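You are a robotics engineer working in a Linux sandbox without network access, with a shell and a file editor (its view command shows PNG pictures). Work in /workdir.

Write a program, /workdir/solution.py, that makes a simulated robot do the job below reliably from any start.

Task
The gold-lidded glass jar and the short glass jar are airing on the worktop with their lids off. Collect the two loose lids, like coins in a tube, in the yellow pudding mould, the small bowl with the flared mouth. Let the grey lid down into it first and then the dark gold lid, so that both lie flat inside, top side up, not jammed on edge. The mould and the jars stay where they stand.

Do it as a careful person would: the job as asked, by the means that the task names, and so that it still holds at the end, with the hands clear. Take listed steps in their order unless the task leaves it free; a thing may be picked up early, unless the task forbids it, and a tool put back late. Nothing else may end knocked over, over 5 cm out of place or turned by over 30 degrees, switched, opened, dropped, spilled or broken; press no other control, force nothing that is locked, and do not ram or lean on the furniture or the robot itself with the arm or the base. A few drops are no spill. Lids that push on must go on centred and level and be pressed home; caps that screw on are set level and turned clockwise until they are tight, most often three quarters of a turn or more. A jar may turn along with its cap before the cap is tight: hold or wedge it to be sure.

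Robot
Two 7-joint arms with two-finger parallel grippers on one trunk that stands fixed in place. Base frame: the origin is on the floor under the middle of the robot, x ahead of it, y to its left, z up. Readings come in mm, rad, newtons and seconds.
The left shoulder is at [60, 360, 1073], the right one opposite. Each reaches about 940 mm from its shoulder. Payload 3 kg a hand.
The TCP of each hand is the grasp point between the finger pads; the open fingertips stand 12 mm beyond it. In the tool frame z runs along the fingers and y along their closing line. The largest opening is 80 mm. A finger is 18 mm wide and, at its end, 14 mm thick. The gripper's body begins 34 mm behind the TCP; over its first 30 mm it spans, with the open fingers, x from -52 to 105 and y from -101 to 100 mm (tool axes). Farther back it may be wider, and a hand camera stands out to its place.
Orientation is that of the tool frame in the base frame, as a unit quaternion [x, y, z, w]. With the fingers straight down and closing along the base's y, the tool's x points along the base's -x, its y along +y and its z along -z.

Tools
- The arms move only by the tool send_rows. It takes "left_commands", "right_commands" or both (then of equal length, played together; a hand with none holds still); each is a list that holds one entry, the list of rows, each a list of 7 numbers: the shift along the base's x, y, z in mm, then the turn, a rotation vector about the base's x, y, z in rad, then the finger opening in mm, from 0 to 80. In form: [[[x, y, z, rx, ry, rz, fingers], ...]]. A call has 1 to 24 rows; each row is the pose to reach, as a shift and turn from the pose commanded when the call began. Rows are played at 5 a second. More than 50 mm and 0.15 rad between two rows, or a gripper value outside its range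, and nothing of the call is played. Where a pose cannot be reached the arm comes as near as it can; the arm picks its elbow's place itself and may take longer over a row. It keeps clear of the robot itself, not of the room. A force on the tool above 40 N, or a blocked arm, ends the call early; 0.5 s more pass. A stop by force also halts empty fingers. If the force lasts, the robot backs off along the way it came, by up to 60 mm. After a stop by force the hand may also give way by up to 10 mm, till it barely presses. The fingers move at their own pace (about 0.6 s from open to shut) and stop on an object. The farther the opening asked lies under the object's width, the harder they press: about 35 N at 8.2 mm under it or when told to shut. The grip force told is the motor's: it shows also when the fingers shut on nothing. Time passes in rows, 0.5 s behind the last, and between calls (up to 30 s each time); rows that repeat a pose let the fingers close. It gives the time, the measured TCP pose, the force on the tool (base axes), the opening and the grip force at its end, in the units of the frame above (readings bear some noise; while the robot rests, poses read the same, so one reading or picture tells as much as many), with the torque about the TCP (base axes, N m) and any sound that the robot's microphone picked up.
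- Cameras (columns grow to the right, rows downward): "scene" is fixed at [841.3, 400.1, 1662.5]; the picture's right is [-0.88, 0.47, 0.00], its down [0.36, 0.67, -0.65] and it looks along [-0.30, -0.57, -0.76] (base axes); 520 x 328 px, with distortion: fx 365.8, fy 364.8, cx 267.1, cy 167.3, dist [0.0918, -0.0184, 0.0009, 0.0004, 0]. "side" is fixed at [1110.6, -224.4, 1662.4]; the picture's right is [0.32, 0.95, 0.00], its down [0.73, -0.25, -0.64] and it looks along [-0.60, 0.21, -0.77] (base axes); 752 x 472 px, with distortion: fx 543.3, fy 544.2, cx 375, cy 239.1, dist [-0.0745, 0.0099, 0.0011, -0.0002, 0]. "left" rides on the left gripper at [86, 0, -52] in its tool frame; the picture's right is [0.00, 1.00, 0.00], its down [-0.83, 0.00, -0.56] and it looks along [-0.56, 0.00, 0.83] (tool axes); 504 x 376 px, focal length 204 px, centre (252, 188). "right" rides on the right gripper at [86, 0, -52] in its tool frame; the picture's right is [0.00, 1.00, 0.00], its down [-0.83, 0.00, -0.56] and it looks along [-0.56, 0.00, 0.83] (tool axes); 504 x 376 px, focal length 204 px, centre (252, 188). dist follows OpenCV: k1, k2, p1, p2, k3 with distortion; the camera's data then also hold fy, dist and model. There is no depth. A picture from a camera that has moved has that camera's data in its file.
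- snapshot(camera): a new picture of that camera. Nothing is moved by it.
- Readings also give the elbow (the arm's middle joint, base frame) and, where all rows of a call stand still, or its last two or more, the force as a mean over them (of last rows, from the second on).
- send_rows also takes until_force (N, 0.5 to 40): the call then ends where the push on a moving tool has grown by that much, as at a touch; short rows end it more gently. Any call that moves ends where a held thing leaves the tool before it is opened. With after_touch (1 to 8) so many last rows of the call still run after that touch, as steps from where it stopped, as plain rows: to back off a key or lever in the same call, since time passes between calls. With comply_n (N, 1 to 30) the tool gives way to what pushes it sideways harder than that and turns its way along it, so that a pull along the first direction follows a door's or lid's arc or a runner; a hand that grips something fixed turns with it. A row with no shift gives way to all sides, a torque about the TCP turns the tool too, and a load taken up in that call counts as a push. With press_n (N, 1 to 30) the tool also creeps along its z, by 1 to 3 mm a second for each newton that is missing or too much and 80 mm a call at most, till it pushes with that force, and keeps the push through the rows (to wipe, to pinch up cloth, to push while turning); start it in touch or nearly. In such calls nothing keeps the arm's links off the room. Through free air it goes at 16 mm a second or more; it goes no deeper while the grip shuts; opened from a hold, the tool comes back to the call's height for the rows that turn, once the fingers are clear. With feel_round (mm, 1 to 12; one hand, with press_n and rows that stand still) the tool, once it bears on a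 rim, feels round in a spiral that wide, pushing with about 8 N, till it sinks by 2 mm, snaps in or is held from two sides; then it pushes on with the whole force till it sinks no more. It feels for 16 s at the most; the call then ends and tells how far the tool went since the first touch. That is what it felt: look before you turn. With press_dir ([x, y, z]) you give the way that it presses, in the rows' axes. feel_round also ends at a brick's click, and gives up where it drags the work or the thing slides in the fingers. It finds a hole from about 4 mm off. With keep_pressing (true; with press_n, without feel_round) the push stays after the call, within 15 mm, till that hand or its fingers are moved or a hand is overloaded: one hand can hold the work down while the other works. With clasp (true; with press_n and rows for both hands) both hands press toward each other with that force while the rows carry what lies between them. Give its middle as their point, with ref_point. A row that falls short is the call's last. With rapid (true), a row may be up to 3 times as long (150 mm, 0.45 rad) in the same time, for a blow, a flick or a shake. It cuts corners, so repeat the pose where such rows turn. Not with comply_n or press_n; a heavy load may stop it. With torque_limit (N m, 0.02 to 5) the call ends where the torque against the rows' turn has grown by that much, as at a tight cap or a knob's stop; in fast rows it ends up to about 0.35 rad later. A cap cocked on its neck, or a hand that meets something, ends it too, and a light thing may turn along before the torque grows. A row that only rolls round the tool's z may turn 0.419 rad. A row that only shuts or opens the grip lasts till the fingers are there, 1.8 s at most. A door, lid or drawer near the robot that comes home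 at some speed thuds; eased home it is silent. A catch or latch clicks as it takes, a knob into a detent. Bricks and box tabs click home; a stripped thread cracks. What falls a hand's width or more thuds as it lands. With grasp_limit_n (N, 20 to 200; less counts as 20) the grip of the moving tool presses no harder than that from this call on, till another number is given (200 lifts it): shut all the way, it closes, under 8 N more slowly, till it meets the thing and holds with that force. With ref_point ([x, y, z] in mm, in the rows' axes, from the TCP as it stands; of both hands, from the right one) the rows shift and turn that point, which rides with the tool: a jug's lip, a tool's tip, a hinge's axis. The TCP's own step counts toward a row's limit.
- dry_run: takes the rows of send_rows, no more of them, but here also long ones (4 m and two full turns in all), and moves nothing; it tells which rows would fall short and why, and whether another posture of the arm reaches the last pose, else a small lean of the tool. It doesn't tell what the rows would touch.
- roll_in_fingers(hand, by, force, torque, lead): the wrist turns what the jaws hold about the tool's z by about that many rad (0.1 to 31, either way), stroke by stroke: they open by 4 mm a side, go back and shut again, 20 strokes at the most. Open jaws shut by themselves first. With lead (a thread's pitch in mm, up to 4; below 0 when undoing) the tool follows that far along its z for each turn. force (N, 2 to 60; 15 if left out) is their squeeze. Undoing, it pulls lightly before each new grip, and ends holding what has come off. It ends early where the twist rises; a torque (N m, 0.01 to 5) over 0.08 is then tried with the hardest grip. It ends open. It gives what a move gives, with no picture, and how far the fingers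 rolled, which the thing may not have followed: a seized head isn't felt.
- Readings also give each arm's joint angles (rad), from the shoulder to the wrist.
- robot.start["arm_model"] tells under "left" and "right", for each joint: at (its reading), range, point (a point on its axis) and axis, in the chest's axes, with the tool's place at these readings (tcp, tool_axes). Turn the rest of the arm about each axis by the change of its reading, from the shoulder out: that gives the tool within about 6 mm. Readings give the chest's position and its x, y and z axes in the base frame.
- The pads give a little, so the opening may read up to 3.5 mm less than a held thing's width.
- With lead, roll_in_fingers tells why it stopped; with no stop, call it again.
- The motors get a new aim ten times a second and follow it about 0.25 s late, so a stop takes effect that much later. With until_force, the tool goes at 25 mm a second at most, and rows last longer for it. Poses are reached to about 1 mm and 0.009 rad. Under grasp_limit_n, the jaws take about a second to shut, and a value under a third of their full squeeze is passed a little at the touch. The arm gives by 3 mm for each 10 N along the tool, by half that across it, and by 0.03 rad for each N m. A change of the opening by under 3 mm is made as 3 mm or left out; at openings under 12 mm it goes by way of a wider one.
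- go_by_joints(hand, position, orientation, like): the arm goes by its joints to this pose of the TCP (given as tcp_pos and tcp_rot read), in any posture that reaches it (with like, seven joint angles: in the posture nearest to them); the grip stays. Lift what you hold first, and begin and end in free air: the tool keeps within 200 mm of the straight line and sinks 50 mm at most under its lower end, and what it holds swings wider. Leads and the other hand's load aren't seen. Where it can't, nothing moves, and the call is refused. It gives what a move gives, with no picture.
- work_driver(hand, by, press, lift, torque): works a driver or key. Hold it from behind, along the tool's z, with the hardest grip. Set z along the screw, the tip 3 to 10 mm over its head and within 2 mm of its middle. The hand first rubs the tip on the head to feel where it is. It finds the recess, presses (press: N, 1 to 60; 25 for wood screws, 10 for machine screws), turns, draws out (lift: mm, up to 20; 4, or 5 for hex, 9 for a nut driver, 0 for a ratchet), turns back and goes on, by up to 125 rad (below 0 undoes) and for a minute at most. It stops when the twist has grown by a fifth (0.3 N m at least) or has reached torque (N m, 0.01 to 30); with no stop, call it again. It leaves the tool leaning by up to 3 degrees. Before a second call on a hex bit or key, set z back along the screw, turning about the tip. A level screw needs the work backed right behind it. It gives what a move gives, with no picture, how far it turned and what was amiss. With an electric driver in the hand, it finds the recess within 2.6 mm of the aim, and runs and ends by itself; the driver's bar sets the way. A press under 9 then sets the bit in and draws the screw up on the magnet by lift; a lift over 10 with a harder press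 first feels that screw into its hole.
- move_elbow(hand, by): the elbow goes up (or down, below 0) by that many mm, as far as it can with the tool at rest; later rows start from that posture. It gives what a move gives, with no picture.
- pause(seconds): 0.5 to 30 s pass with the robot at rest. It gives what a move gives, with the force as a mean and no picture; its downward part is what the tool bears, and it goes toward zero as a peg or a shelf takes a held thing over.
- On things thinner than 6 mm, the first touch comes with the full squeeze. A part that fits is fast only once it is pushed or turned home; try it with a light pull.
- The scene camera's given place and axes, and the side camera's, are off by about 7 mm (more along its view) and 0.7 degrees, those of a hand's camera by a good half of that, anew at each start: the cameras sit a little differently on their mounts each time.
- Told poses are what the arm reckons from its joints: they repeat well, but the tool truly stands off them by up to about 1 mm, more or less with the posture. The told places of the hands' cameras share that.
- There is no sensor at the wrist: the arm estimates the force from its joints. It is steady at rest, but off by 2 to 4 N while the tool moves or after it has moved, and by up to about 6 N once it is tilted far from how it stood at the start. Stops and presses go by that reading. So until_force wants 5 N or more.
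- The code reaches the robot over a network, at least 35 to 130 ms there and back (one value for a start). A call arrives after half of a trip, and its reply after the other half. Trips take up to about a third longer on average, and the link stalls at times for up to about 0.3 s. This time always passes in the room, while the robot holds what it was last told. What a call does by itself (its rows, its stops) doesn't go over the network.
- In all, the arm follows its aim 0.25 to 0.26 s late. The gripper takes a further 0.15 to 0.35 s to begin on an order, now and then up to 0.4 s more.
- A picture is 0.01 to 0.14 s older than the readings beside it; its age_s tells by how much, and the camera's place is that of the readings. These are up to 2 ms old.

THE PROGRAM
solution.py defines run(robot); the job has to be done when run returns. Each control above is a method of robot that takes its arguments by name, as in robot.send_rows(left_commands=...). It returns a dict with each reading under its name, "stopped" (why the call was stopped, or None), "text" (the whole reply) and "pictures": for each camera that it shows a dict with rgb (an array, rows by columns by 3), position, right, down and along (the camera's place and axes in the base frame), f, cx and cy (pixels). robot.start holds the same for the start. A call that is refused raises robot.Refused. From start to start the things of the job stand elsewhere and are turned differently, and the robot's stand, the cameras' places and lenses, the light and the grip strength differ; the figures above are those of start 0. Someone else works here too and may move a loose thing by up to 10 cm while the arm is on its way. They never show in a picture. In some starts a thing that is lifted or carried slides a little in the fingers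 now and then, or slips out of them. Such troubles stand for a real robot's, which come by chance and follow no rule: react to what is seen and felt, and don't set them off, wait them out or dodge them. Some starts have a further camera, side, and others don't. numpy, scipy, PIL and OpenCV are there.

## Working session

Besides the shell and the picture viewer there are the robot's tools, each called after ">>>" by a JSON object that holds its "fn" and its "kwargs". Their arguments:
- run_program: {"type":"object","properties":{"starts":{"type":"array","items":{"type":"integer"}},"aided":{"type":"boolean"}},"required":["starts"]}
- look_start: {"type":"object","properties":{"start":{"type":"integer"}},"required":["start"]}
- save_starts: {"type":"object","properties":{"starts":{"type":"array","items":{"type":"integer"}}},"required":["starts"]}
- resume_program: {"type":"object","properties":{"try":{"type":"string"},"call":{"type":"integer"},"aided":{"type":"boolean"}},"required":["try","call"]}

Start 0 reads:
time: 0.0
left_tcp_pos: [519.7, 151.8, 1227.4]
left_tcp_rot: [0.0, 1.0, 0.0, 0.0]
left_ft_force: [0.0, 0.0, 0.0]
left_ft_torque: [0.0, 0.0, 0.0]
left_finger_gap: 80.0
left_gripper_force: 0.0
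left_joint angles: [0.314, -0.178, 0.099, 1.869, 0.017, 1.45, 0.41]
left_elbow: [81.1, 344.9, 1399.1]
right_tcp_pos: [577.9, -244.4, 1258.3]
right_tcp_rot: [-0.001, 1.0, -0.001, -0.001]
right_ft_force: [0.0, 0.0, 0.0]
right_ft_torque: [0.0, 0.0, 0.0]
right_finger_gap: 80.0
right_gripper_force: 0.1
right_joint angles: [0.11, -0.08, 0.105, 1.681, 0.007, 1.543, 0.211]
right_elbow: [115.1, -345.0, 1395.0]
chest position: [-0.1, -0.1, 1073.0]
chest axes: [[1.0, -0.0002, 0.0], [0.0002, 1.0, 0.0], [0.0, 0.0, 1.0]]
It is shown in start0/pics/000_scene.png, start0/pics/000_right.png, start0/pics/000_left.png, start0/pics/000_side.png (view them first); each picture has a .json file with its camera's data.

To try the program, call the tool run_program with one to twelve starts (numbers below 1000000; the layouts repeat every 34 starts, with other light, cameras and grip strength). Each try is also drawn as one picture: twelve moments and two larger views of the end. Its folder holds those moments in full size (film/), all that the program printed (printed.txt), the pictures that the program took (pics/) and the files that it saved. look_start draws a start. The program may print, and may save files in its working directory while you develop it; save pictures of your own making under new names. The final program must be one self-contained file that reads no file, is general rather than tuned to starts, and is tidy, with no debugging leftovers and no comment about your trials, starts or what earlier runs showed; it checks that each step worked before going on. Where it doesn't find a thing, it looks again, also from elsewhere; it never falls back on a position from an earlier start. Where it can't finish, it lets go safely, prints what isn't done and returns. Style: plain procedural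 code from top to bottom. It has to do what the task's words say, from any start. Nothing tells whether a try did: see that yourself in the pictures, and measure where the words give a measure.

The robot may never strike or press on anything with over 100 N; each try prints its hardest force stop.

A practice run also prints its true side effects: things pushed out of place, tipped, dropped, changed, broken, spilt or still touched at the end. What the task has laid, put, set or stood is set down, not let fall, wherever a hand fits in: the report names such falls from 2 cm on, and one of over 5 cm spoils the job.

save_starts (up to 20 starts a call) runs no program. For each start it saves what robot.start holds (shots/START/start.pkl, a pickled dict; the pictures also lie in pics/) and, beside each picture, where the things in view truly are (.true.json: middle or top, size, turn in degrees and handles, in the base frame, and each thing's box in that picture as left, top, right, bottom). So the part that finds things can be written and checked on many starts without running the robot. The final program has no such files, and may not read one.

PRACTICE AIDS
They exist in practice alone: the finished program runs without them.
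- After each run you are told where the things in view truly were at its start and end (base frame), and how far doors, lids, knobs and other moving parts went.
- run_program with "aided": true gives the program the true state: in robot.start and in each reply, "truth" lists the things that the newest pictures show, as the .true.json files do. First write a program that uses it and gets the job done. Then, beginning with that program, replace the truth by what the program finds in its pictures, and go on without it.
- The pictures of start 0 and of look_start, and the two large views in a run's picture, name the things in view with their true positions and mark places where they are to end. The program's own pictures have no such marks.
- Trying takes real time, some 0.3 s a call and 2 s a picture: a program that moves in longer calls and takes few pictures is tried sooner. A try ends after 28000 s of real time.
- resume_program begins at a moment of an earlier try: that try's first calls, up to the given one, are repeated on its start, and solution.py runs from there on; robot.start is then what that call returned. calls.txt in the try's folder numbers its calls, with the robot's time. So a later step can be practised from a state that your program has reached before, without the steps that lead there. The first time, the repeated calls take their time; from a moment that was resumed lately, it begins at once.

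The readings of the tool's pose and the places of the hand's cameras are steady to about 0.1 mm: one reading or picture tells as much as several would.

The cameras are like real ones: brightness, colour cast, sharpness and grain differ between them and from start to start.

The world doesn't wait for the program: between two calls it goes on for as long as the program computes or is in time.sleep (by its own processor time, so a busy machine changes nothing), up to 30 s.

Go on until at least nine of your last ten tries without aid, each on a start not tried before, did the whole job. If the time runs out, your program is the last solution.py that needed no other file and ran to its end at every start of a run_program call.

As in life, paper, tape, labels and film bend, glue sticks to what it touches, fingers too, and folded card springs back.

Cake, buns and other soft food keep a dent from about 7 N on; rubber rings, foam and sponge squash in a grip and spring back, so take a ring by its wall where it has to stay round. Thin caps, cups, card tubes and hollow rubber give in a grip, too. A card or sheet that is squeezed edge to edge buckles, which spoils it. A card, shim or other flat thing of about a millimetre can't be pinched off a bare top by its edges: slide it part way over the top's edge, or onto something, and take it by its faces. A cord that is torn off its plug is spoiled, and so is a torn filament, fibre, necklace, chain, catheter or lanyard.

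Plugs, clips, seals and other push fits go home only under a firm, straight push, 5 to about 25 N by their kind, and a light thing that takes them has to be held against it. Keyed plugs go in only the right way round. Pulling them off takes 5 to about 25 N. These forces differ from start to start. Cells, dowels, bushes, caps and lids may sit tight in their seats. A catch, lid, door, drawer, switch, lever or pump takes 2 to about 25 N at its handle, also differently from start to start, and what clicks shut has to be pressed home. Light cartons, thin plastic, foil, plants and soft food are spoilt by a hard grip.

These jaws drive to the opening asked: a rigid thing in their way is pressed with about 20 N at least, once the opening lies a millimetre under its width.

```bash
cd /workdir; ls -laR . | head -50; cat start0/pics/*.json
```

```text
.:
total 16
drwxr-xr-x  4 agent agent 4096 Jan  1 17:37 .
drwxr-xr-x 22 root  root  4096 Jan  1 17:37 ..
drwxr-xr-x  2 agent agent 4096 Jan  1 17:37 pics
drwxr-xr-x  3 agent agent 4096 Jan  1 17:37 start0

./pics:
total 8
drwxr-xr-x 2 agent agent 4096 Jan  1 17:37 .
drwxr-xr-x 4 agent agent 4096 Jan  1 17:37 ..

./start0:
total 12
drwxr-xr-x 3 agent agent 4096 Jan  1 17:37 .
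drwxr-xr-x 4 agent agent 4096 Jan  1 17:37 ..
drwxr-xr-x 2 agent agent 4096 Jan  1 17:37 pics

./start0/pics:
total 1376
drwxr-xr-x 2 agent agent   4096 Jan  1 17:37 .
drwxr-xr-x 3 agent agent   4096 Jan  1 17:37 ..
-rw-r--r-- 1 agent agent    189 Jan  1  1970 000_left.json
-rw-r--r-- 1 agent agent 280181 Jan  1  1970 000_left.png
-rw-r--r-- 1 agent agent    196 Jan  1  1970 000_right.json
-rw-r--r-- 1 agent agent 271702 Jan  1  1970 000_right.png
-rw-r--r-- 1 agent agent    274 Jan  1  1970 000_scene.json
-rw-r--r-- 1 agent agent 277217 Jan  1  1970 000_scene.png
-rw-r--r-- 1 agent agent    274 Jan  1  1970 000_side.json
-rw-r--r-- 1 agent agent 548607 Jan  1  1970 000_side.png
{"position": [433.6, 151.8, 1278.7], "right": [0.0, 1.0, 0.0003], "down": [0.8274, -0.0002, 0.5618], "along": [0.5618, 0.0003, -0.8274], "f": 203.7, "cx": 252.0, "cy": 188.0, "age_s": 0.03}{"position": [491.9, -244.8, 1309.8], "right": [-0.0018, 1.0, -0.0016], "down": [0.8277, 0.0024, 0.5612], "along": [0.5612, -0.0003, -0.8277], "f": 203.7, "cx": 252.0, "cy": 188.0, "age_s": 0.031}{"position": [841.3, 400.1, 1662.5], "right": [-0.8844, 0.4668, 0.0], "down": [0.3554, 0.6733, -0.6484], "along": [-0.3027, -0.5734, -0.7613], "f": 365.8, "cx": 267.1, "cy": 167.3, "fy": 364.8, "dist": [0.0918, -0.0184, 0.0009, 0.0004, 0], "model": "radial", "age_s": 0.082}{"position": [1110.6, -224.4, 1662.4], "right": [0.3243, 0.946, 0.0], "down": [0.7306, -0.2505, -0.6353], "along": [-0.6009, 0.206, -0.7723], "f": 543.3, "cx": 375.0, "cy": 239.1, "fy": 544.2, "dist": [-0.0745, 0.0099, 0.0011, -0.0002, 0], "model": "radial", "age_s": 0.058}
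```

View /workdir/start0/pics/000_scene.png

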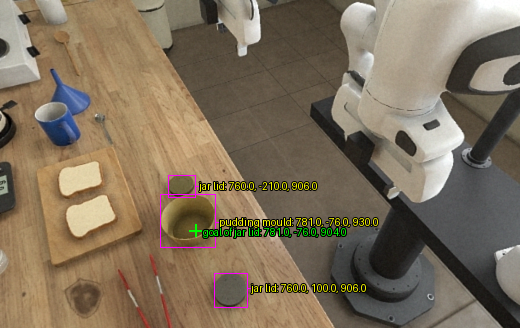

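View /workdir/start0/pics/000_side.png

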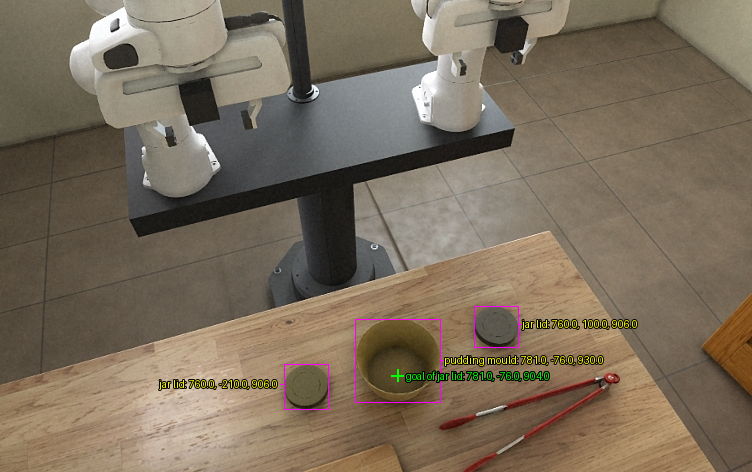

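View /workdir/start0/pics/000_left.png

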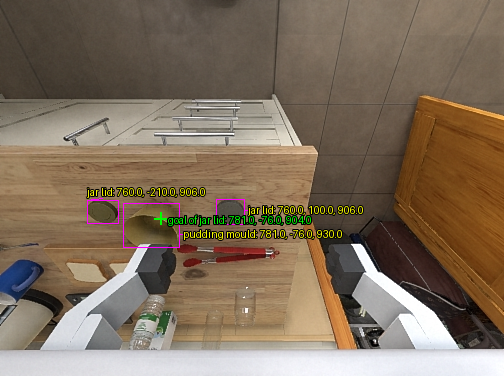

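View /workdir/start0/pics/000_right.png

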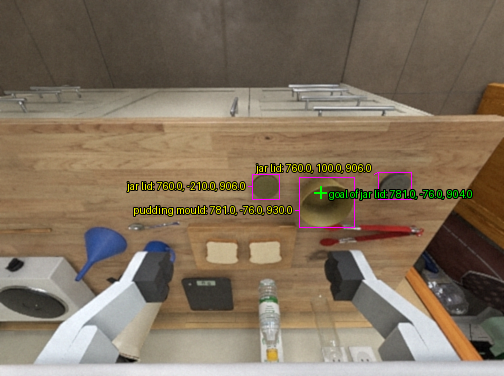

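>>> {"fn": "save_starts", "kwargs": {"starts": [0,1,2,3,4,5,6,7,8,9,10,11,12,13,14,15,16,17,18,19]}}

```text
shots/0: start.pkl, pics/000_scene.true.json, pics/000_right.true.json, pics/000_left.true.json, pics/000_side.true.json
shots/1: start.pkl, pics/000_scene.true.json, pics/000_right.true.json, pics/000_left.true.json, pics/000_side.true.json
shots/2: start.pkl, pics/000_scene.true.json, pics/000_right.true.json, pics/000_left.true.json, pics/000_side.true.json
shots/3: start.pkl, pics/000_scene.true.json, pics/000_right.true.json, pics/000_left.true.json, pics/000_side.true.json
shots/4: start.pkl, pics/000_scene.true.json, pics/000_right.true.json, pics/000_left.true.json, pics/000_side.true.json
shots/5: start.pkl, pics/000_scene.true.json, pics/000_right.true.json, pics/000_left.true.json, pics/000_side.true.json
shots/6: start.pkl, pics/000_scene.true.json, pics/000_right.true.json, pics/000_left.true.json, pics/000_side.true.json
shots/7: start.pkl, pics/000_scene.true.json, pics/000_right.true.json, pics/000_left.true.json, pics/000_side.true.json
shots/8: start.pkl, pics/000_scene.true.json, pics/000_right.true.json, pics/000_left.true.json, pics/000_side.true.json
shots/9: start.pkl, pics/000_scene.true.json, pics/000_right.true.json, pics/000_left.true.json, pics/000_side.true.json
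shots/10: start.pkl, pics/000_scene.true.json, pics/000_right.true.json, pics/000_left.true.json, pics/000_side.true.json
shots/11: start.pkl, pics/000_scene.true.json, pics/000_right.true.json, pics/000_left.true.json, pics/000_side.true.json
shots/12: start.pkl, pics/000_scene.true.json, pics/000_right.true.json, pics/000_left.true.json, pics/000_side.true.json
shots/13: start.pkl, pics/000_scene.true.json, pics/000_right.true.json, pics/000_left.true.json, pics/000_side.true.json
shots/14: start.pkl, pics/000_scene.true.json, pics/000_right.true.json, pics/000_left.true.json, pics/000_side.true.json
shots/15: start.pkl, pics/000_scene.true.json, pics/000_right.true.json, pics/000_left.true.json, pics/000_side.true.json
shots/16: start.pkl, pics/000_scene.true.json, pics/000_right.true.json, pics/000_left.true.json, pics/000_side.true.json
shots/17: start.pkl, pics/000_scene.true.json, pics/000_right.true.json, pics/000_left.true.json, pics/000_side.true.json
shots/18: start.pkl, pics/000_scene.true.json, pics/000_right.true.json, pics/000_left.true.json, pics/000_side.true.json
shots/19: start.pkl, pics/000_scene.true.json, pics/000_right.true.json, pics/000_left.true.json, pics/000_side.true.json
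```

>>> {"fn": "save_starts", "kwargs": {"starts": [20,21,22,23,24,25,26,27,28,29,30,31,32,33,34,35,36,37,38,39]}}

```text
shots/20: start.pkl, pics/000_scene.true.json, pics/000_right.true.json, pics/000_left.true.json, pics/000_side.true.json
shots/21: start.pkl, pics/000_scene.true.json, pics/000_right.true.json, pics/000_left.true.json, pics/000_side.true.json
shots/22: start.pkl, pics/000_scene.true.json, pics/000_right.true.json, pics/000_left.true.json, pics/000_side.true.json
shots/23: start.pkl, pics/000_scene.true.json, pics/000_right.true.json, pics/000_left.true.json, pics/000_side.true.json
shots/24: start.pkl, pics/000_scene.true.json, pics/000_right.true.json, pics/000_left.true.json, pics/000_side.true.json
shots/25: start.pkl, pics/000_scene.true.json, pics/000_right.true.json, pics/000_left.true.json, pics/000_side.true.json
shots/26: start.pkl, pics/000_scene.true.json, pics/000_right.true.json, pics/000_left.true.json, pics/000_side.true.json
shots/27: start.pkl, pics/000_scene.true.json, pics/000_right.true.json, pics/000_left.true.json, pics/000_side.true.json
shots/28: start.pkl, pics/000_scene.true.json, pics/000_right.true.json, pics/000_left.true.json, pics/000_side.true.json
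shots/29: start.pkl, pics/000_scene.true.json, pics/000_right.true.json, pics/000_left.true.json, pics/000_side.true.json
shots/30: start.pkl, pics/000_scene.true.json, pics/000_right.true.json, pics/000_left.true.json, pics/000_side.true.json
shots/31: start.pkl, pics/000_scene.true.json, pics/000_right.true.json, pics/000_left.true.json, pics/000_side.true.json
shots/32: start.pkl, pics/000_scene.true.json, pics/000_right.true.json, pics/000_left.true.json, pics/000_side.true.json
shots/33: start.pkl, pics/000_scene.true.json, pics/000_right.true.json, pics/000_left.true.json, pics/000_side.true.json
shots/34: start.pkl, pics/000_scene.true.json, pics/000_right.true.json, pics/000_left.true.json, pics/000_side.true.json
shots/35: start.pkl, pics/000_scene.true.json, pics/000_right.true.json, pics/000_left.true.json, pics/000_side.true.json
shots/36: start.pkl, pics/000_scene.true.json, pics/000_right.true.json, pics/000_left.true.json, pics/000_side.true.json
shots/37: start.pkl, pics/000_scene.true.json, pics/000_right.true.json, pics/000_left.true.json, pics/000_side.true.json
shots/38: start.pkl, pics/000_scene.true.json, pics/000_right.true.json, pics/000_left.true.json, pics/000_side.true.json
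shots/39: start.pkl, pics/000_scene.true.json, pics/000_right.true.json, pics/000_left.true.json, pics/000_side.true.json
```

```bash
cd /workdir; ls -R shots/0; cat shots/0/pics/000_side.true.json; echo; cat shots/1/pics/000_right.true.json; echo; python3 -c "
import pickle,pprint
s=pickle.load(open('shots/0/start.pkl','rb'))
for k,v in s.items():
    if k=='pictures':
        for c,p in v.items(): print(c,{a:(b if a!='rgb' else b.shape) for a,b in p.items()})
    else: print(k, v)
"; nproc; free -g; python3 -c "import cv2,scipy,numpy;print(cv2.__version__,scipy.__version__,numpy.__version__)"; pip list 2>/dev/null
```

```text
shots/0:
pics
start.pkl

shots/0/pics:
000_left.json
000_left.png
000_left.true.json
000_right.json
000_right.png
000_right.true.json
000_scene.json
000_scene.png
000_scene.true.json
000_side.json
000_side.png
000_side.true.json
{"time_s": 0.0, "things": [{"name": "jar lid", "centre": [760.0, 100.0, 906.0], "size": [70.0, 68.0, 12.0], "yaw": -90.0, "tilt": 0, "foot_top_z": [900.0, 912.0], "box": [474, 306, 518, 347]}, {"name": "flan mould", "top": [781.0, -76.0, 904.0], "size": [65.0, 65.0], "yaw": -7.0}, {"name": "jar lid", "centre": [760.0, -210.0, 906.0], "size": [66.0, 65.0, 12.0], "yaw": -90.0, "tilt": 0, "foot_top_z": [900.0, 912.0], "box": [284, 364, 328, 409]}, {"name": "pudding mould", "centre": [781.0, -76.0, 930.0], "size": [120.0, 114.0, 61.0], "yaw": -7.0, "tilt": 0, "foot_top_z": [900.0, 961.0], "box": [355, 319, 440, 402]}]}
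{"time_s": 0.0, "things": [{"name": "jar lid", "centre": [810.0, 150.0, 906.0], "size": [70.0, 68.0, 12.0], "yaw": -90.0, "tilt": 0, "foot_top_z": [900.0, 912.0], "box": [370, 232, 403, 255]}, {"name": "flan mould", "top": [801.0, 34.0, 904.0], "size": [65.0, 65.0], "yaw": -98.0}, {"name": "jar lid", "centre": [810.0, -160.0, 906.0], "size": [66.0, 65.0, 12.0], "yaw": -90.0, "tilt": 0, "foot_top_z": [900.0, 912.0], "box": [245, 233, 272, 255]}, {"name": "pudding mould", "centre": [801.0, 34.0, 930.0], "size": [120.0, 114.0, 61.0], "yaw": -98.0, "tilt": 0, "foot_top_z": [900.0, 961.0], "box": [320, 227, 377, 269]}]}
stopped None
text time: 0.0
left_tcp_pos: [519.7, 151.8, 1227.4]
left_tcp_rot: [0.0, 1.0, 0.0, 0.0]
left_ft_force: [0.0, 0.0, 0.0]
left_ft_torque: [0.0, 0.0, 0.0]
left_finger_gap: 80.0
left_gripper_force: 0.0
left_joint angles: [0.314, -0.178, 0.099, 1.869, 0.017, 1.45, 0.41]
left_elbow: [81.1, 344.9, 1399.1]
right_tcp_pos: [577.9, -244.4, 1258.3]
right_tcp_rot: [-0.001, 1.0, -0.001, -0.001]
right_ft_force: [0.0, 0.0, 0.0]
right_ft_torque: [0.0, 0.0, 0.0]
right_finger_gap: 80.0
right_gripper_force: 0.1
right_joint angles: [0.11, -0.08, 0.105, 1.681, 0.007, 1.543, 0.211]
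right_elbow: [115.1, -345.0, 1395.0]
chest position: [-0.1, -0.1, 1073.0]
chest axes: [[1.0, -0.0002, 0.0], [0.0002, 1.0, 0.0], [0.0, 0.0, 1.0]]
time 0.0
left_tcp_pos [519.7, 151.8, 1227.4]
left_tcp_rot [0.0, 1.0, 0.0, 0.0]
left_ft_force [0.0, 0.0, 0.0]
left_ft_torque [0.0, 0.0, 0.0]
left_finger_gap 80.0
left_gripper_force 0.0
left_joint angles [0.314, -0.178, 0.099, 1.869, 0.017, 1.45, 0.41]
left_elbow [81.1, 344.9, 1399.1]
right_tcp_pos [577.9, -244.4, 1258.3]
right_tcp_rot [-0.001, 1.0, -0.001, -0.001]
right_ft_force [0.0, 0.0, 0.0]
right_ft_torque [0.0, 0.0, 0.0]
right_finger_gap 80.0
right_gripper_force 0.1
right_joint angles [0.11, -0.08, 0.105, 1.681, 0.007, 1.543, 0.211]
right_elbow [115.1, -345.0, 1395.0]
chest position [-0.1, -0.1, 1073.0]
chest axes [[1.0, -0.0002, 0.0], [0.0002, 1.0, 0.0], [0.0, 0.0, 1.0]]
scene {'position': array([ 841.3,  400.1, 1662.5]), 'right': array([-0.8844,  0.4668,  0.    ]), 'down': array([ 0.3554,  0.6733, -0.6484]), 'along': array([-0.3027, -0.5734, -0.7613]), 'f': 365.8, 'cx': 267.1, 'cy': 167.3, 'fy': 364.8, 'dist': array([ 0.0918, -0.0184,  0.0009,  0.0004,  0.    ]), 'model': 'radial', 'age_s': 0.082, 'rgb': (328, 520, 3)}
right {'position': array([ 491.9, -244.8, 1309.8]), 'right': array([-0.0018,  1.    , -0.0016]), 'down': array([0.8277, 0.0024, 0.5612]), 'along': array([ 5.612e-01, -3.000e-04, -8.277e-01]), 'f': 203.7, 'cx': 252.0, 'cy': 188.0, 'age_s': 0.031, 'rgb': (376, 504, 3)}
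left {'position': array([ 433.6,  151.8, 1278.7]), 'right': array([0.e+00, 1.e+00, 3.e-04]), 'down': array([ 8.274e-01, -2.000e-04,  5.618e-01]), 'along': array([ 5.618e-01,  3.000e-04, -8.274e-01]), 'f': 203.7, 'cx': 252.0, 'cy': 188.0, 'age_s': 0.03, 'rgb': (376, 504, 3)}
side {'position': array([1110.6, -224.4, 1662.4]), 'right': array([0.3243, 0.946 , 0.    ]), 'down': array([ 0.7306, -0.2505, -0.6353]), 'along': array([-0.6009,  0.206 , -0.7723]), 'f': 543.3, 'cx': 375.0, 'cy': 239.1, 'fy': 544.2, 'dist': array([-0.0745,  0.0099,  0.0011, -0.0002,  0.    ]), 'model': 'radial', 'age_s': 0.058, 'rgb': (472, 752, 3)}
arm_model {'left': {'at': [0.31416, -0.17837, 0.09983, 1.86872, 0.01815, 1.45072, 0.41103], 'range': [[-2.86234, 2.86234], [-1.72788, 1.72788], [-2.86234, 2.86234], [0.10472, 3.03687], [-2.86234, 2.86234], [-0.57596, 3.12414], [-3.64774, 2.07694]], 'point': [[60.0, 360.0, 0.0], [60.0, 360.0, 0.0], [6.7, 377.3, 311.0], [81.0, 344.5, 325.5], [439.0, 187.1, 361.3], [439.0, 187.1, 361.3], [519.7, 152.0, 254.3]], 'axis': [[0.0, 0.0, -1.0], [0.3091, 0.951, 0.0], [0.1687, -0.0548, -0.9841], [0.4009, 0.916, 0.0177], [-0.9103, 0.3961, 0.1202], [0.399, 0.917, -0.0003], [0.0004, 0.0002, 1.0]], 'slides': [False, False, False, False, False, False, False], 'tcp': [519.7, 152.0, 154.3], 'tool_axes': [[-1.0, -0.0006, 0.0004], [-0.0006, 1.0, -0.0002], [-0.0004, -0.0002, -1.0]]}, 'right': {'at': [0.11013, -0.08116, 0.10472, 1.68145, 0.00663, 1.54235, 0.21188], 'range': [[-2.86234, 2.86234], [-1.72788, 1.72788], [-2.86234, 2.86234], [0.10472, 3.03687], [-2.86234, 2.86234], [-0.57596, 3.12414], [-3.64774, 2.07694]], 'point': [[60.0, -360.0, 0.0], [60.0, -360.0, 0.0], [34.6, -362.8, 315.0], [114.9, -345.3, 321.6], [492.2, -262.5, 392.6], [492.2, -262.5, 392.6], [578.1, -244.0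, 285.4]], 'axis': [[0.0, 0.0, 1.0], [-0.11, 0.9939, 0.0], [-0.0805, -0.0089, 0.9967], [-0.2128, 0.9771, -0.0085], [0.9767, 0.2125, -0.0299], [-0.2126, 0.9771, -0.0018], [-0.001, -0.0021, -1.0]], 'slides': [False, False, False, False, False, False, False], 'tcp': [578.0, -244.2, 185.4], 'tool_axes': [[-1.0, -0.0024, 0.001], [-0.0024, 1.0, -0.0021], [-0.001, -0.0021, -1.0]]}}
2
               total        used        free      shared  buff/cache   available
Mem:               3           0           3           0           0           3
Swap:              0           0           0
4.12.0 1.16.1 2.3.5
```

```bash
cd /workdir; cat > util.py <<'E'
import json,pickle,glob,os,numpy as np
def truth(n):
    T={}
    for f in glob.glob(f'shots/{n}/pics/*.true.json'):
        for t in json.load(open(f))['things']:
            k=(t['name'],tuple(t.get('centre',t.get('top'))))
            T.setdefault(k,dict(t,cams=[]))['cams'].append(os.path.basename(f)[4:-10])
    return list(T.values())
def start(n): return pickle.load(open(f'shots/{n}/start.pkl','rb'))
E
python3 -c "
from util import *
for n in range(40):
    s=start(n)
    print(n, s['left_tcp_pos'], s['right_tcp_pos'], s['chest position'], [ (c,np.round(p['position']).tolist(),p['rgb'].shape[:2],p['f']) for c,p in s['pictures'].items() if c in('scene','side')])
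    for t in sorted(truth(n),key=lambda t:(t['name'],t['size'][0])):
        if t['name']=='flan mould': continue
        print('    ',t['name'],t.get('centre',t.get('top')),t['size'],t['yaw'],t.get('tilt'),t.get('foot_top_z'),''.join(c[:2]+' ' for c in sorted(t['cams'])))
"
```

```text
0 [519.7, 151.8, 1227.4] [577.9, -244.4, 1258.3] [-0.1, -0.1, 1073.0] [('scene', [841.0, 400.0, 1662.0], (328, 520), 365.8), ('side', [1111.0, -224.0, 1662.0], (472, 752), 543.3)]
     jar lid [760.0, -210.0, 906.0] [66.0, 65.0, 12.0] -90.0 0 [900.0, 912.0] le ri sc si 
     jar lid [760.0, 100.0, 906.0] [70.0, 68.0, 12.0] -90.0 0 [900.0, 912.0] le ri sc si 
     pudding mould [781.0, -76.0, 930.0] [120.0, 114.0, 61.0] -7.0 0 [900.0, 961.0] le ri sc si 
1 [625.8, 249.7, 1272.5] [503.4, -180.4, 1191.5] [0.2, 0.1, 1072.9] [('scene', [1147.0, -248.0, 1648.0], (328, 520), 358.7), ('side', [950.0, 502.0, 1648.0], (472, 752), 567.0)]
     jar lid [810.0, -160.0, 906.0] [66.0, 65.0, 12.0] -90.0 0 [900.0, 912.0] le ri sc si 
     jar lid [810.0, 150.0, 906.0] [70.0, 68.0, 12.0] -90.0 0 [900.0, 912.0] le ri sc si 
     pudding mould [801.0, 34.0, 930.0] [120.0, 114.0, 61.0] -98.0 0 [900.0, 961.0] le ri sc si 
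2 [484.5, 179.4, 1236.0] [510.1, -247.4, 1262.0] [-0.1, -0.1, 1073.2] [('scene', [1293.0, -266.0, 1485.0], (328, 520), 379.1), ('side', [903.0, 612.0, 1985.0], (472, 752), 593.8)]
     jar lid [810.0, -210.0, 906.0] [66.0, 65.0, 12.0] -90.0 0 [900.0, 912.0] le ri sc si 
     jar lid [810.0, 100.0, 906.0] [70.0, 68.0, 12.0] -90.0 0 [900.0, 912.0] le ri sc si 
3 [569.3, 229.5, 1235.2] [528.4, -301.8, 1182.4] [0.1, -0.0, 1072.9] [('scene', [1281.0, 198.0, 1475.0], (328, 520), 395.3), ('side', [1271.0, -675.0, 1771.0], (472, 752), 593.8)]
     jar lid [810.0, -160.0, 906.0] [66.0, 65.0, 12.0] -90.0 0 [900.0, 912.0] le ri sc si 
     jar lid [810.0, 150.0, 906.0] [70.0, 68.0, 12.0] -90.0 0 [900.0, 912.0] le ri sc si 
     pudding mould [741.0, -46.0, 930.0] [120.0, 114.0, 61.0] 179.0 0 [900.0, 961.0] le ri sc si 
4 [504.5, 198.7, 1243.2] [481.0, -264.3, 1214.1] [0.1, -0.0, 1073.1] [('scene', [1126.0, -28.0, 1649.0], (328, 520), 437.4), ('side', [921.0, -744.0, 1879.0], (472, 752), 593.8)]
     jar lid [710.0, -210.0, 906.0] [66.0, 65.0, 12.0] -90.0 0 [900.0, 912.0] le ri sc si 
     jar lid [710.0, 100.0, 906.0] [70.0, 68.0, 12.0] -90.0 0 [900.0, 912.0] le ri sc si 
     pudding mould [741.0, -99.0, 930.0] [120.0, 114.0, 61.0] -175.0 0 [900.0, 961.0] le ri sc si 
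5 [614.2, 197.1, 1222.2] [496.0, -179.7, 1223.9] [-0.1, -0.1, 1073.0] [('scene', [1055.0, -368.0, 1603.0], (328, 520), 382.1), ('side', [1139.0, 246.0, 1603.0], (472, 752), 548.8)]
     jar lid [760.0, -160.0, 906.0] [66.0, 65.0, 12.0] -90.0 0 [900.0, 912.0] le ri sc si 
     jar lid [760.0, 150.0, 906.0] [70.0, 68.0, 12.0] -90.0 0 [900.0, 912.0] le ri sc si 
     pudding mould [731.0, -15.0, 930.0] [120.0, 114.0, 61.0] 22.0 0 [900.0, 961.0] le ri sc si 
     tongs [925.0, 135.0, 915.0] [269.0, 45.0, 30.0] -87.0 0 [900.0, 930.0] le ri sc si 
6 [500.4, 220.0, 1267.7] [620.3, -302.5, 1226.5] [-0.2, -0.1, 1073.0] [('scene', [945.0, 376.0, 1661.0], (328, 520), 379.0), ('side', [1138.0, -453.0, 1495.0], (472, 752), 496.5)]
     jar lid [760.0, -160.0, 906.0] [66.0, 65.0, 12.0] -90.0 0 [900.0, 912.0] le ri sc si 
     jar lid [760.0, 150.0, 906.0] [70.0, 68.0, 12.0] -90.0 0 [900.0, 912.0] le ri sc si 
     pudding mould [689.0, -38.0, 930.0] [120.0, 114.0, 61.0] 5.0 0 [900.0, 961.0] le ri sc si 
7 [469.7, 121.3, 1274.7] [538.8, -289.0, 1204.9] [-0.1, -0.0, 1073.2] [('scene', [1005.0, 235.0, 1673.0], (328, 520), 394.0), ('side', [944.0, -450.0, 1673.0], (472, 752), 455.5)]
     jar lid [760.0, -210.0, 906.0] [66.0, 65.0, 12.0] -90.0 0 [900.0, 912.0] le ri sc si 
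     jar lid [760.0, 100.0, 906.0] [70.0, 68.0, 12.0] -90.0 0 [900.0, 912.0] le ri sc si 
     pudding mould [749.0, -68.0, 930.0] [120.0, 114.0, 61.0] 142.0 0 [900.0, 961.0] le ri sc si 
8 [573.4, 293.5, 1254.4] [615.4, -237.6, 1179.4] [-0.1, -0.0, 1072.8] [('scene', [991.0, 466.0, 1584.0], (328, 520), 437.4), ('side', [1024.0, -378.0, 1584.0], (472, 752), 476.3)]Traceback (most recent call last):
  File "<string>", line 6, in <module>
    for t in sorted(truth(n),key=lambda t:(t['name'],t['size'][0])):
             ~~~~~~^^^^^^^^^^^^^^^^^^^^^^^^^^^^^^^^^^^^^^^^^^^^^^^^
  File "<string>", line 6, in <lambda>
    for t in sorted(truth(n),key=lambda t:(t['name'],t['size'][0])):
                                                     ~^^^^^^^^
KeyError: 'size'
```

```bash
cd /workdir; python3 -c "
from util import *
for n in range(40):
    s=start(n)
    print(n, [ (c,np.round(p['position']).tolist(),p['f']) for c,p in s['pictures'].items() if c in('scene','side')])
    for t in sorted(truth(n),key=lambda t:(t['name'],t.get('size',[0])[0])):
        if t['name']=='flan mould': continue
        print('    ',t['name'],t.get('centre',t.get('top')),t.get('size'),t.get('yaw'),t.get('tilt'),''.join(c[:2]+' ' for c in sorted(t['cams'])))
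" | tail -n +33
```

```text
8 [('scene', [991.0, 466.0, 1584.0], 437.4), ('side', [1024.0, -378.0, 1584.0], 476.3)]
     jar lid [710.0, -160.0, 906.0] [66.0, 65.0, 12.0] -90.0 0 le ri sc si 
     jar lid [710.0, 150.0, 906.0] [70.0, 68.0, 12.0] -90.0 0 le ri sc si 
     pudding mould [677.0, 18.0, 930.0] [120.0, 114.0, 61.0] 126.0 0 le ri sc si 
     slice of bread [924.0, -280.0, 924.0] None None None le ri sc si 
     slice of bread [924.0, -155.0, 924.0] None None None le ri sc si 
     teaspoon [835.0, -460.0, 907.0] [140.0, 29.0, 14.0] -88.0 0 le ri sc si 
     wooden board [925.0, -220.0, 909.0] [300.0, 190.0, 18.0] -90.0 0 le ri sc si 
9 [('scene', [1119.0, 193.0, 1631.0], 427.9), ('side', [944.0, -404.0, 1631.0], 464.1)]
     jar lid [710.0, -160.0, 906.0] [66.0, 65.0, 12.0] -90.0 0 le ri sc si 
     jar lid [710.0, 150.0, 906.0] [70.0, 68.0, 12.0] -90.0 0 le ri sc si 
     pudding mould [677.0, 10.0, 930.0] [120.0, 114.0, 61.0] 148.0 0 le ri sc si 
     slice of bread [924.0, -280.0, 924.0] None None None le ri sc si 
     slice of bread [924.0, -156.0, 924.0] None None None le ri sc si 
     wooden board [925.0, -220.0, 909.0] [300.0, 190.0, 18.0] -90.0 0 le ri sc si 
10 [('scene', [1304.0, -5.0, 1555.0], 406.8), ('side', [1272.0, -663.0, 1757.0], 593.8)]
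     jar lid [810.0, -160.0, 906.0] [66.0, 65.0, 12.0] -90.0 0 le ri sc si 
     jar lid [810.0, 150.0, 906.0] [70.0, 68.0, 12.0] -90.0 0 le ri sc si 
     pudding mould [723.0, -42.0, 930.0] [120.0, 114.0, 61.0] 174.0 0 le ri sc si 
11 [('scene', [1220.0, -51.0, 1470.0], 412.9), ('side', [992.0, -497.0, 1976.0], 593.8)]
     jar lid [710.0, -110.0, 906.0] [66.0, 65.0, 12.0] -90.0 0 le ri sc si 
     jar lid [710.0, 200.0, 906.0] [70.0, 68.0, 12.0] -90.0 0 le ri sc si 
     pudding mould [652.0, 6.0, 930.0] [120.0, 114.0, 61.0] 96.0 0 le ri sc si 
     tongs [875.0, 185.0, 915.0] [269.0, 45.0, 30.0] -87.0 0 le ri sc si 
12 [('scene', [1193.0, 256.0, 1991.0], 437.4), ('side', [1131.0, -462.0, 1991.0], 593.8)]
     jar lid [760.0, -210.0, 906.0] [66.0, 65.0, 12.0] -90.0 0 le ri sc si 
     jar lid [760.0, 100.0, 906.0] [70.0, 68.0, 12.0] -90.0 0 le ri sc si 
     pudding mould [703.0, -50.0, 930.0] [120.0, 114.0, 61.0] 160.0 0 le ri sc si 
13 [('scene', [1053.0, 224.0, 1661.0], 384.4), ('side', [840.0, 764.0, 1844.0], 593.8)]
     jar lid [760.0, -160.0, 906.0] [66.0, 65.0, 12.0] -90.0 0 le ri sc si 
     jar lid [760.0, 150.0, 906.0] [70.0, 68.0, 12.0] -90.0 0 le ri sc si 
     pudding mould [682.0, -15.0, 930.0] [120.0, 114.0, 61.0] 41.0 0 le ri sc si 
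14 [('scene', [1164.0, -16.0, 1567.0], 417.2), ('side', [1117.0, 536.0, 1875.0], 593.8)]
     jar lid [710.0, -160.0, 906.0] [66.0, 65.0, 12.0] -90.0 0 le ri sc si 
     jar lid [710.0, 150.0, 906.0] [70.0, 68.0, 12.0] -90.0 0 le ri sc si 
     mug [930.0, -460.0, 947.0] [116.0, 78.0, 95.0] 110.0 0 le ri sc si 
     pudding mould [657.0, 7.0, 930.0] [120.0, 114.0, 61.0] -171.0 0 le ri sc si 
     slice of bread [924.0, -280.0, 924.0] None None None le ri sc si 
     slice of bread [924.0, -156.0, 924.0] None None None le ri sc si 
     teaspoon [835.0, -460.0, 907.0] [140.0, 29.0, 14.0] -88.0 0 le ri sc si 
     wooden board [925.0, -220.0, 909.0] [300.0, 190.0, 18.0] -90.0 0 le ri sc si 
15 [('scene', [1308.0, -235.0, 1504.0], 400.4), ('side', [1152.0, 489.0, 1547.0], 527.7)]
     jar lid [810.0, -110.0, 906.0] [66.0, 65.0, 12.0] -90.0 0 le ri sc si 
     jar lid [810.0, 200.0, 906.0] [70.0, 68.0, 12.0] -90.0 0 le ri sc si 
16 [('scene', [1082.0, 531.0, 1485.0], 413.8), ('side', [1298.0, -184.0, 1485.0], 531.5)]
     jar lid [810.0, -160.0, 906.0] [66.0, 65.0, 12.0] -90.0 0 le ri sc si 
     jar lid [810.0, 150.0, 906.0] [70.0, 68.0, 12.0] -90.0 0 le ri sc si 
     pudding mould [717.0, -16.0, 930.0] [120.0, 114.0, 61.0] 37.0 0 le ri sc si 
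17 [('scene', [1219.0, 429.0, 1478.0], 437.4), ('side', [1074.0, -536.0, 1478.0], 478.5)]
     jar lid [760.0, -210.0, 906.0] [66.0, 65.0, 12.0] -90.0 0 le ri sc si 
     jar lid [760.0, 100.0, 906.0] [70.0, 68.0, 12.0] -90.0 0 le ri sc si 
     pudding mould [782.0, -11.0, 930.0] [120.0, 114.0, 61.0] -173.0 0 le ri sc si 
18 [('scene', [996.0, 411.0, 1545.0], 388.1), ('side', [1190.0, -243.0, 1550.0], 497.7)]
     jar lid [760.0, -210.0, 906.0] [66.0, 65.0, 12.0] -90.0 0 le ri sc si 
     jar lid [760.0, 100.0, 906.0] [70.0, 68.0, 12.0] -90.0 0 le ri sc si 
     pudding mould [665.0, -69.0, 930.0] [120.0, 114.0, 61.0] 175.0 0 le ri sc si 
19 [('scene', [1230.0, -14.0, 1653.0], 393.7), ('side', [1245.0, -573.0, 1902.0], 593.8)]
     jar lid [810.0, -160.0, 906.0] [66.0, 65.0, 12.0] -90.0 0 le ri sc si 
     jar lid [810.0, 150.0, 906.0] [70.0, 68.0, 12.0] -90.0 0 le ri sc si 
     pudding mould [863.0, 37.0, 930.0] [120.0, 114.0, 61.0] 1.0 0 le ri sc si 
20 [('scene', [1168.0, 213.0, 1585.0], 437.4), ('side', [1220.0, -648.0, 2332.0], 593.8)]
     jar lid [710.0, -160.0, 906.0] [66.0, 65.0, 12.0] -90.0 0 le ri sc si 
     jar lid [710.0, 150.0, 906.0] [70.0, 68.0, 12.0] -90.0 0 le ri sc si 
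     pudding mould [713.0, -23.0, 930.0] [120.0, 114.0, 61.0] 122.0 0 le ri sc si 
21 [('scene', [987.0, -457.0, 1629.0], 317.1), ('side', [1009.0, 548.0, 1537.0], 543.2)]
     jar lid [810.0, -160.0, 906.0] [66.0, 65.0, 12.0] -90.0 0 le ri sc si 
     jar lid [810.0, 150.0, 906.0] [70.0, 68.0, 12.0] -90.0 0 le ri sc si 
     pudding mould [758.0, -9.0, 930.0] [120.0, 114.0, 61.0] 147.0 0 le ri sc si 
22 [('scene', [995.0, -491.0, 1628.0], 360.1), ('side', [1133.0, 318.0, 1563.0], 526.7)]
     jar lid [810.0, -210.0, 906.0] [66.0, 65.0, 12.0] -90.0 0 le ri sc si 
     jar lid [810.0, 100.0, 906.0] [70.0, 68.0, 12.0] -90.0 0 le ri sc si 
     pudding mould [717.0, -42.0, 930.0] [120.0, 114.0, 61.0] 96.0 0 le ri sc si 
23 [('scene', [745.0, 610.0, 1513.0], 384.8), ('side', [1285.0, 188.0, 1513.0], 543.0)]
     jar lid [810.0, -160.0, 906.0] [66.0, 65.0, 12.0] -90.0 0 le ri sc si 
     jar lid [810.0, 150.0, 906.0] [70.0, 68.0, 12.0] -90.0 0 le ri sc si 
     pudding mould [847.0, 16.0, 930.0] [120.0, 114.0, 61.0] 171.0 0 le ri sc si 
24 [('scene', [982.0, 382.0, 1677.0], 390.0), ('side', [1186.0, -457.0, 1480.0], 521.7)]
     jar lid [810.0, -210.0, 906.0] [66.0, 65.0, 12.0] -90.0 0 le ri sc si 
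     jar lid [810.0, 100.0, 906.0] [70.0, 68.0, 12.0] -90.0 0 le ri sc si 
     pudding mould [813.0, -18.0, 930.0] [120.0, 114.0, 61.0] -176.0 0 le ri sc si 
     tongs [975.0, 85.0, 915.0] [269.0, 45.0, 30.0] -87.0 0 le ri sc si 
25 [('scene', [996.0, -456.0, 1613.0], 352.2), ('side', [1177.0, 378.0, 1465.0], 552.4)]
     jar lid [760.0, -160.0, 906.0] [66.0, 65.0, 12.0] -90.0 0 le ri sc si 
     jar lid [760.0, 150.0, 906.0] [70.0, 68.0, 12.0] -90.0 0 le ri sc si 
26 [('scene', [1214.0, -218.0, 1961.0], 437.4), ('side', [792.0, -478.0, 1597.0], 493.9)]
     jar lid [710.0, -110.0, 906.0] [66.0, 65.0, 12.0] -90.0 0 le ri sc si 
     jar lid [710.0, 200.0, 906.0] [70.0, 68.0, 12.0] -90.0 0 le ri sc si 
     pudding mould [657.0, 32.0, 930.0] [120.0, 114.0, 61.0] 110.0 0 le ri sc si 
27 [('scene', [1237.0, -70.0, 1535.0], 396.8), ('side', [782.0, -605.0, 1535.0], 488.1)]
     jar lid [760.0, -160.0, 906.0] [66.0, 65.0, 12.0] -90.0 0 le ri sc si 
     jar lid [760.0, 150.0, 906.0] [70.0, 68.0, 12.0] -90.0 0 le ri sc si 
     pudding mould [674.0, 15.0, 930.0] [120.0, 114.0, 61.0] -90.0 0 le ri sc si 
28 [('scene', [912.0, 308.0, 1703.0], 404.7), ('side', [774.0, -459.0, 1703.0], 543.0)]
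     jar lid [710.0, -210.0, 906.0] [66.0, 65.0, 12.0] -90.0 0 le ri sc si 
     jar lid [710.0, 100.0, 906.0] [70.0, 68.0, 12.0] -90.0 0 le ri sc si 
     pudding mould [678.0, -75.0, 930.0] [120.0, 114.0, 61.0] 4.0 0 le ri sc si 
     tongs [875.0, 85.0, 915.0] [269.0, 45.0, 30.0] -87.0 0 le ri sc si 
29 [('scene', [1048.0, 136.0, 1699.0], 405.5), ('side', [1076.0, -480.0, 1476.0], 527.9)]
     jar lid [760.0, -160.0, 906.0] [66.0, 65.0, 12.0] -90.0 0 le ri sc si 
     jar lid [760.0, 150.0, 906.0] [70.0, 68.0, 12.0] -90.0 0 le ri sc si 
     pudding mould [744.0, -12.0, 930.0] [120.0, 114.0, 61.0] -132.0 0 le ri sc si 
30 [('scene', [1128.0, -337.0, 1588.0], 367.7), ('side', [1084.0, 326.0, 1588.0], 550.4)]
     jar lid [760.0, -210.0, 906.0] [66.0, 65.0, 12.0] -90.0 0 le ri sc si 
     jar lid [760.0, 100.0, 906.0] [70.0, 68.0, 12.0] -90.0 0 le ri sc si 
     pudding mould [674.0, -84.0, 930.0] [120.0, 114.0, 61.0] -154.0 0 le ri sc si 
31 [('scene', [1239.0, 151.0, 1542.0], 430.5), ('side', [969.0, -457.0, 1542.0], 466.9)]
     jar lid [760.0, -110.0, 906.0] [66.0, 65.0, 12.0] -90.0 0 le ri sc si 
     jar lid [760.0, 200.0, 906.0] [70.0, 68.0, 12.0] -90.0 0 le ri sc si 
     pudding mould [755.0, 19.0, 930.0] [120.0, 114.0, 61.0] 167.0 0 le ri sc si 
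32 [('scene', [1250.0, 45.0, 1725.0], 402.3), ('side', [965.0, 703.0, 1530.0], 569.4)]
     jar lid [810.0, -160.0, 906.0] [66.0, 65.0, 12.0] -90.0 0 le ri sc si 
     jar lid [810.0, 150.0, 906.0] [70.0, 68.0, 12.0] -90.0 0 le ri sc si 
33 [('scene', [1109.0, -141.0, 1593.0], 386.2), ('side', [919.0, 455.0, 1593.0], 477.0)]
     jar lid [710.0, -110.0, 906.0] [66.0, 65.0, 12.0] -90.0 0 le ri sc si 
     jar lid [710.0, 200.0, 906.0] [70.0, 68.0, 12.0] -90.0 0 le ri sc si 
     pudding mould [644.0, 29.0, 930.0] [120.0, 114.0, 61.0] -84.0 0 le ri sc si 
34 [('scene', [1132.0, -300.0, 1618.0], 410.3), ('side', [1146.0, 343.0, 1524.0], 593.8)]
     jar lid [760.0, -210.0, 906.0] [66.0, 65.0, 12.0] -90.0 0 le ri sc si 
     jar lid [760.0, 100.0, 906.0] [70.0, 68.0, 12.0] -90.0 0 le ri sc si 
     pudding mould [781.0, -76.0, 930.0] [120.0, 114.0, 61.0] -7.0 0 le ri sc si 
     tongs [925.0, 85.0, 915.0] [269.0, 45.0, 30.0] -87.0 0 le ri sc si 
35 [('scene', [1199.0, 443.0, 1558.0], 409.0), ('side', [1140.0, -208.0, 1719.0], 513.8)]
     jar lid [810.0, -160.0, 906.0] [66.0, 65.0, 12.0] -90.0 0 le ri sc si 
     jar lid [810.0, 150.0, 906.0] [70.0, 68.0, 12.0] -90.0 0 le ri sc si 
36 [('scene', [1276.0, 87.0, 1588.0], 420.0), ('side', [988.0, -537.0, 1588.0], 500.7)]
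     jar lid [810.0, -210.0, 906.0] [66.0, 65.0, 12.0] -90.0 0 le ri sc si 
     jar lid [810.0, 100.0, 906.0] [70.0, 68.0, 12.0] -90.0 0 le ri sc si 
     pudding mould [737.0, -43.0, 930.0] [120.0, 114.0, 61.0] -179.0 0 le ri sc si 
37 [('scene', [696.0, 419.0, 1704.0], 436.6), ('side', [959.0, -353.0, 1704.0], 481.8)]
     jar lid [810.0, -160.0, 906.0] [66.0, 65.0, 12.0] -90.0 0 le ri sc si 
     jar lid [810.0, 150.0, 906.0] [70.0, 68.0, 12.0] -90.0 0 le ri sc si 
     pudding mould [741.0, -46.0, 930.0] [120.0, 114.0, 61.0] 178.0 0 le ri sc si 
38 [('scene', [925.0, -486.0, 1651.0], 409.0), ('side', [841.0, 299.0, 1688.0], 490.8)]
     jar lid [710.0, -210.0, 906.0] [66.0, 65.0, 12.0] -90.0 0 le ri sc si 
     jar lid [710.0, 100.0, 906.0] [70.0, 68.0, 12.0] -90.0 0 le ri sc si 
     pudding mould [741.0, -99.0, 930.0] [120.0, 114.0, 61.0] -175.0 0 le ri sc si 
     teaspoon [835.0, -510.0, 907.0] [140.0, 29.0, 14.0] -88.0 0 le ri sc si 
     tongs [875.0, 85.0, 915.0] [269.0, 45.0, 30.0] -87.0 0 le ri sc si 
39 [('scene', [1113.0, -126.0, 1674.0], 408.9), ('side', [1109.0, -850.0, 2243.0], 593.8)]
     jar lid [760.0, -160.0, 906.0] [66.0, 65.0, 12.0] -90.0 0 le ri sc si 
     jar lid [760.0, 150.0, 906.0] [70.0, 68.0, 12.0] -90.0 0 le ri sc si 
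     pudding mould [731.0, -15.0, 930.0] [120.0, 114.0, 61.0] 22.0 0 le ri sc si 
     tongs [925.0, 135.0, 915.0] [269.0, 45.0, 30.0] -87.0 0 le ri sc si 
```

```bash
cd /workdir; mkdir -p v; cat > mont.py <<'E'
from util import *
import cv2,sys
def mont(ims,cols,name):
    h=max(i.shape[0] for i in ims); w=max(i.shape[1] for i in ims)
    rows=(len(ims)+cols-1)//cols
    M=np.zeros((rows*h,cols*w,3),np.uint8)
    for k,i in enumerate(ims): M[k//cols*h:k//cols*h+i.shape[0],k%cols*w:k%cols*w+i.shape[1]]=i
    cv2.imwrite(name,M[:,:,::-1])
if __name__=='__main__':
  for cam in ('scene','right','side','left'):
    for b in range(3):
        ims=[]
        for n in range(b*12,b*12+12):
            i=start(n)['pictures'][cam]['rgb'].copy()
            cv2.putText(i,str(n),(5,20),0,0.7,(255,0,0),2)
            ims.append(i)
        mont(ims,3 if cam=='side' else 4,f'v/{cam}{b}.png')
E
python3 mont.py
```

```text
(no output)
```

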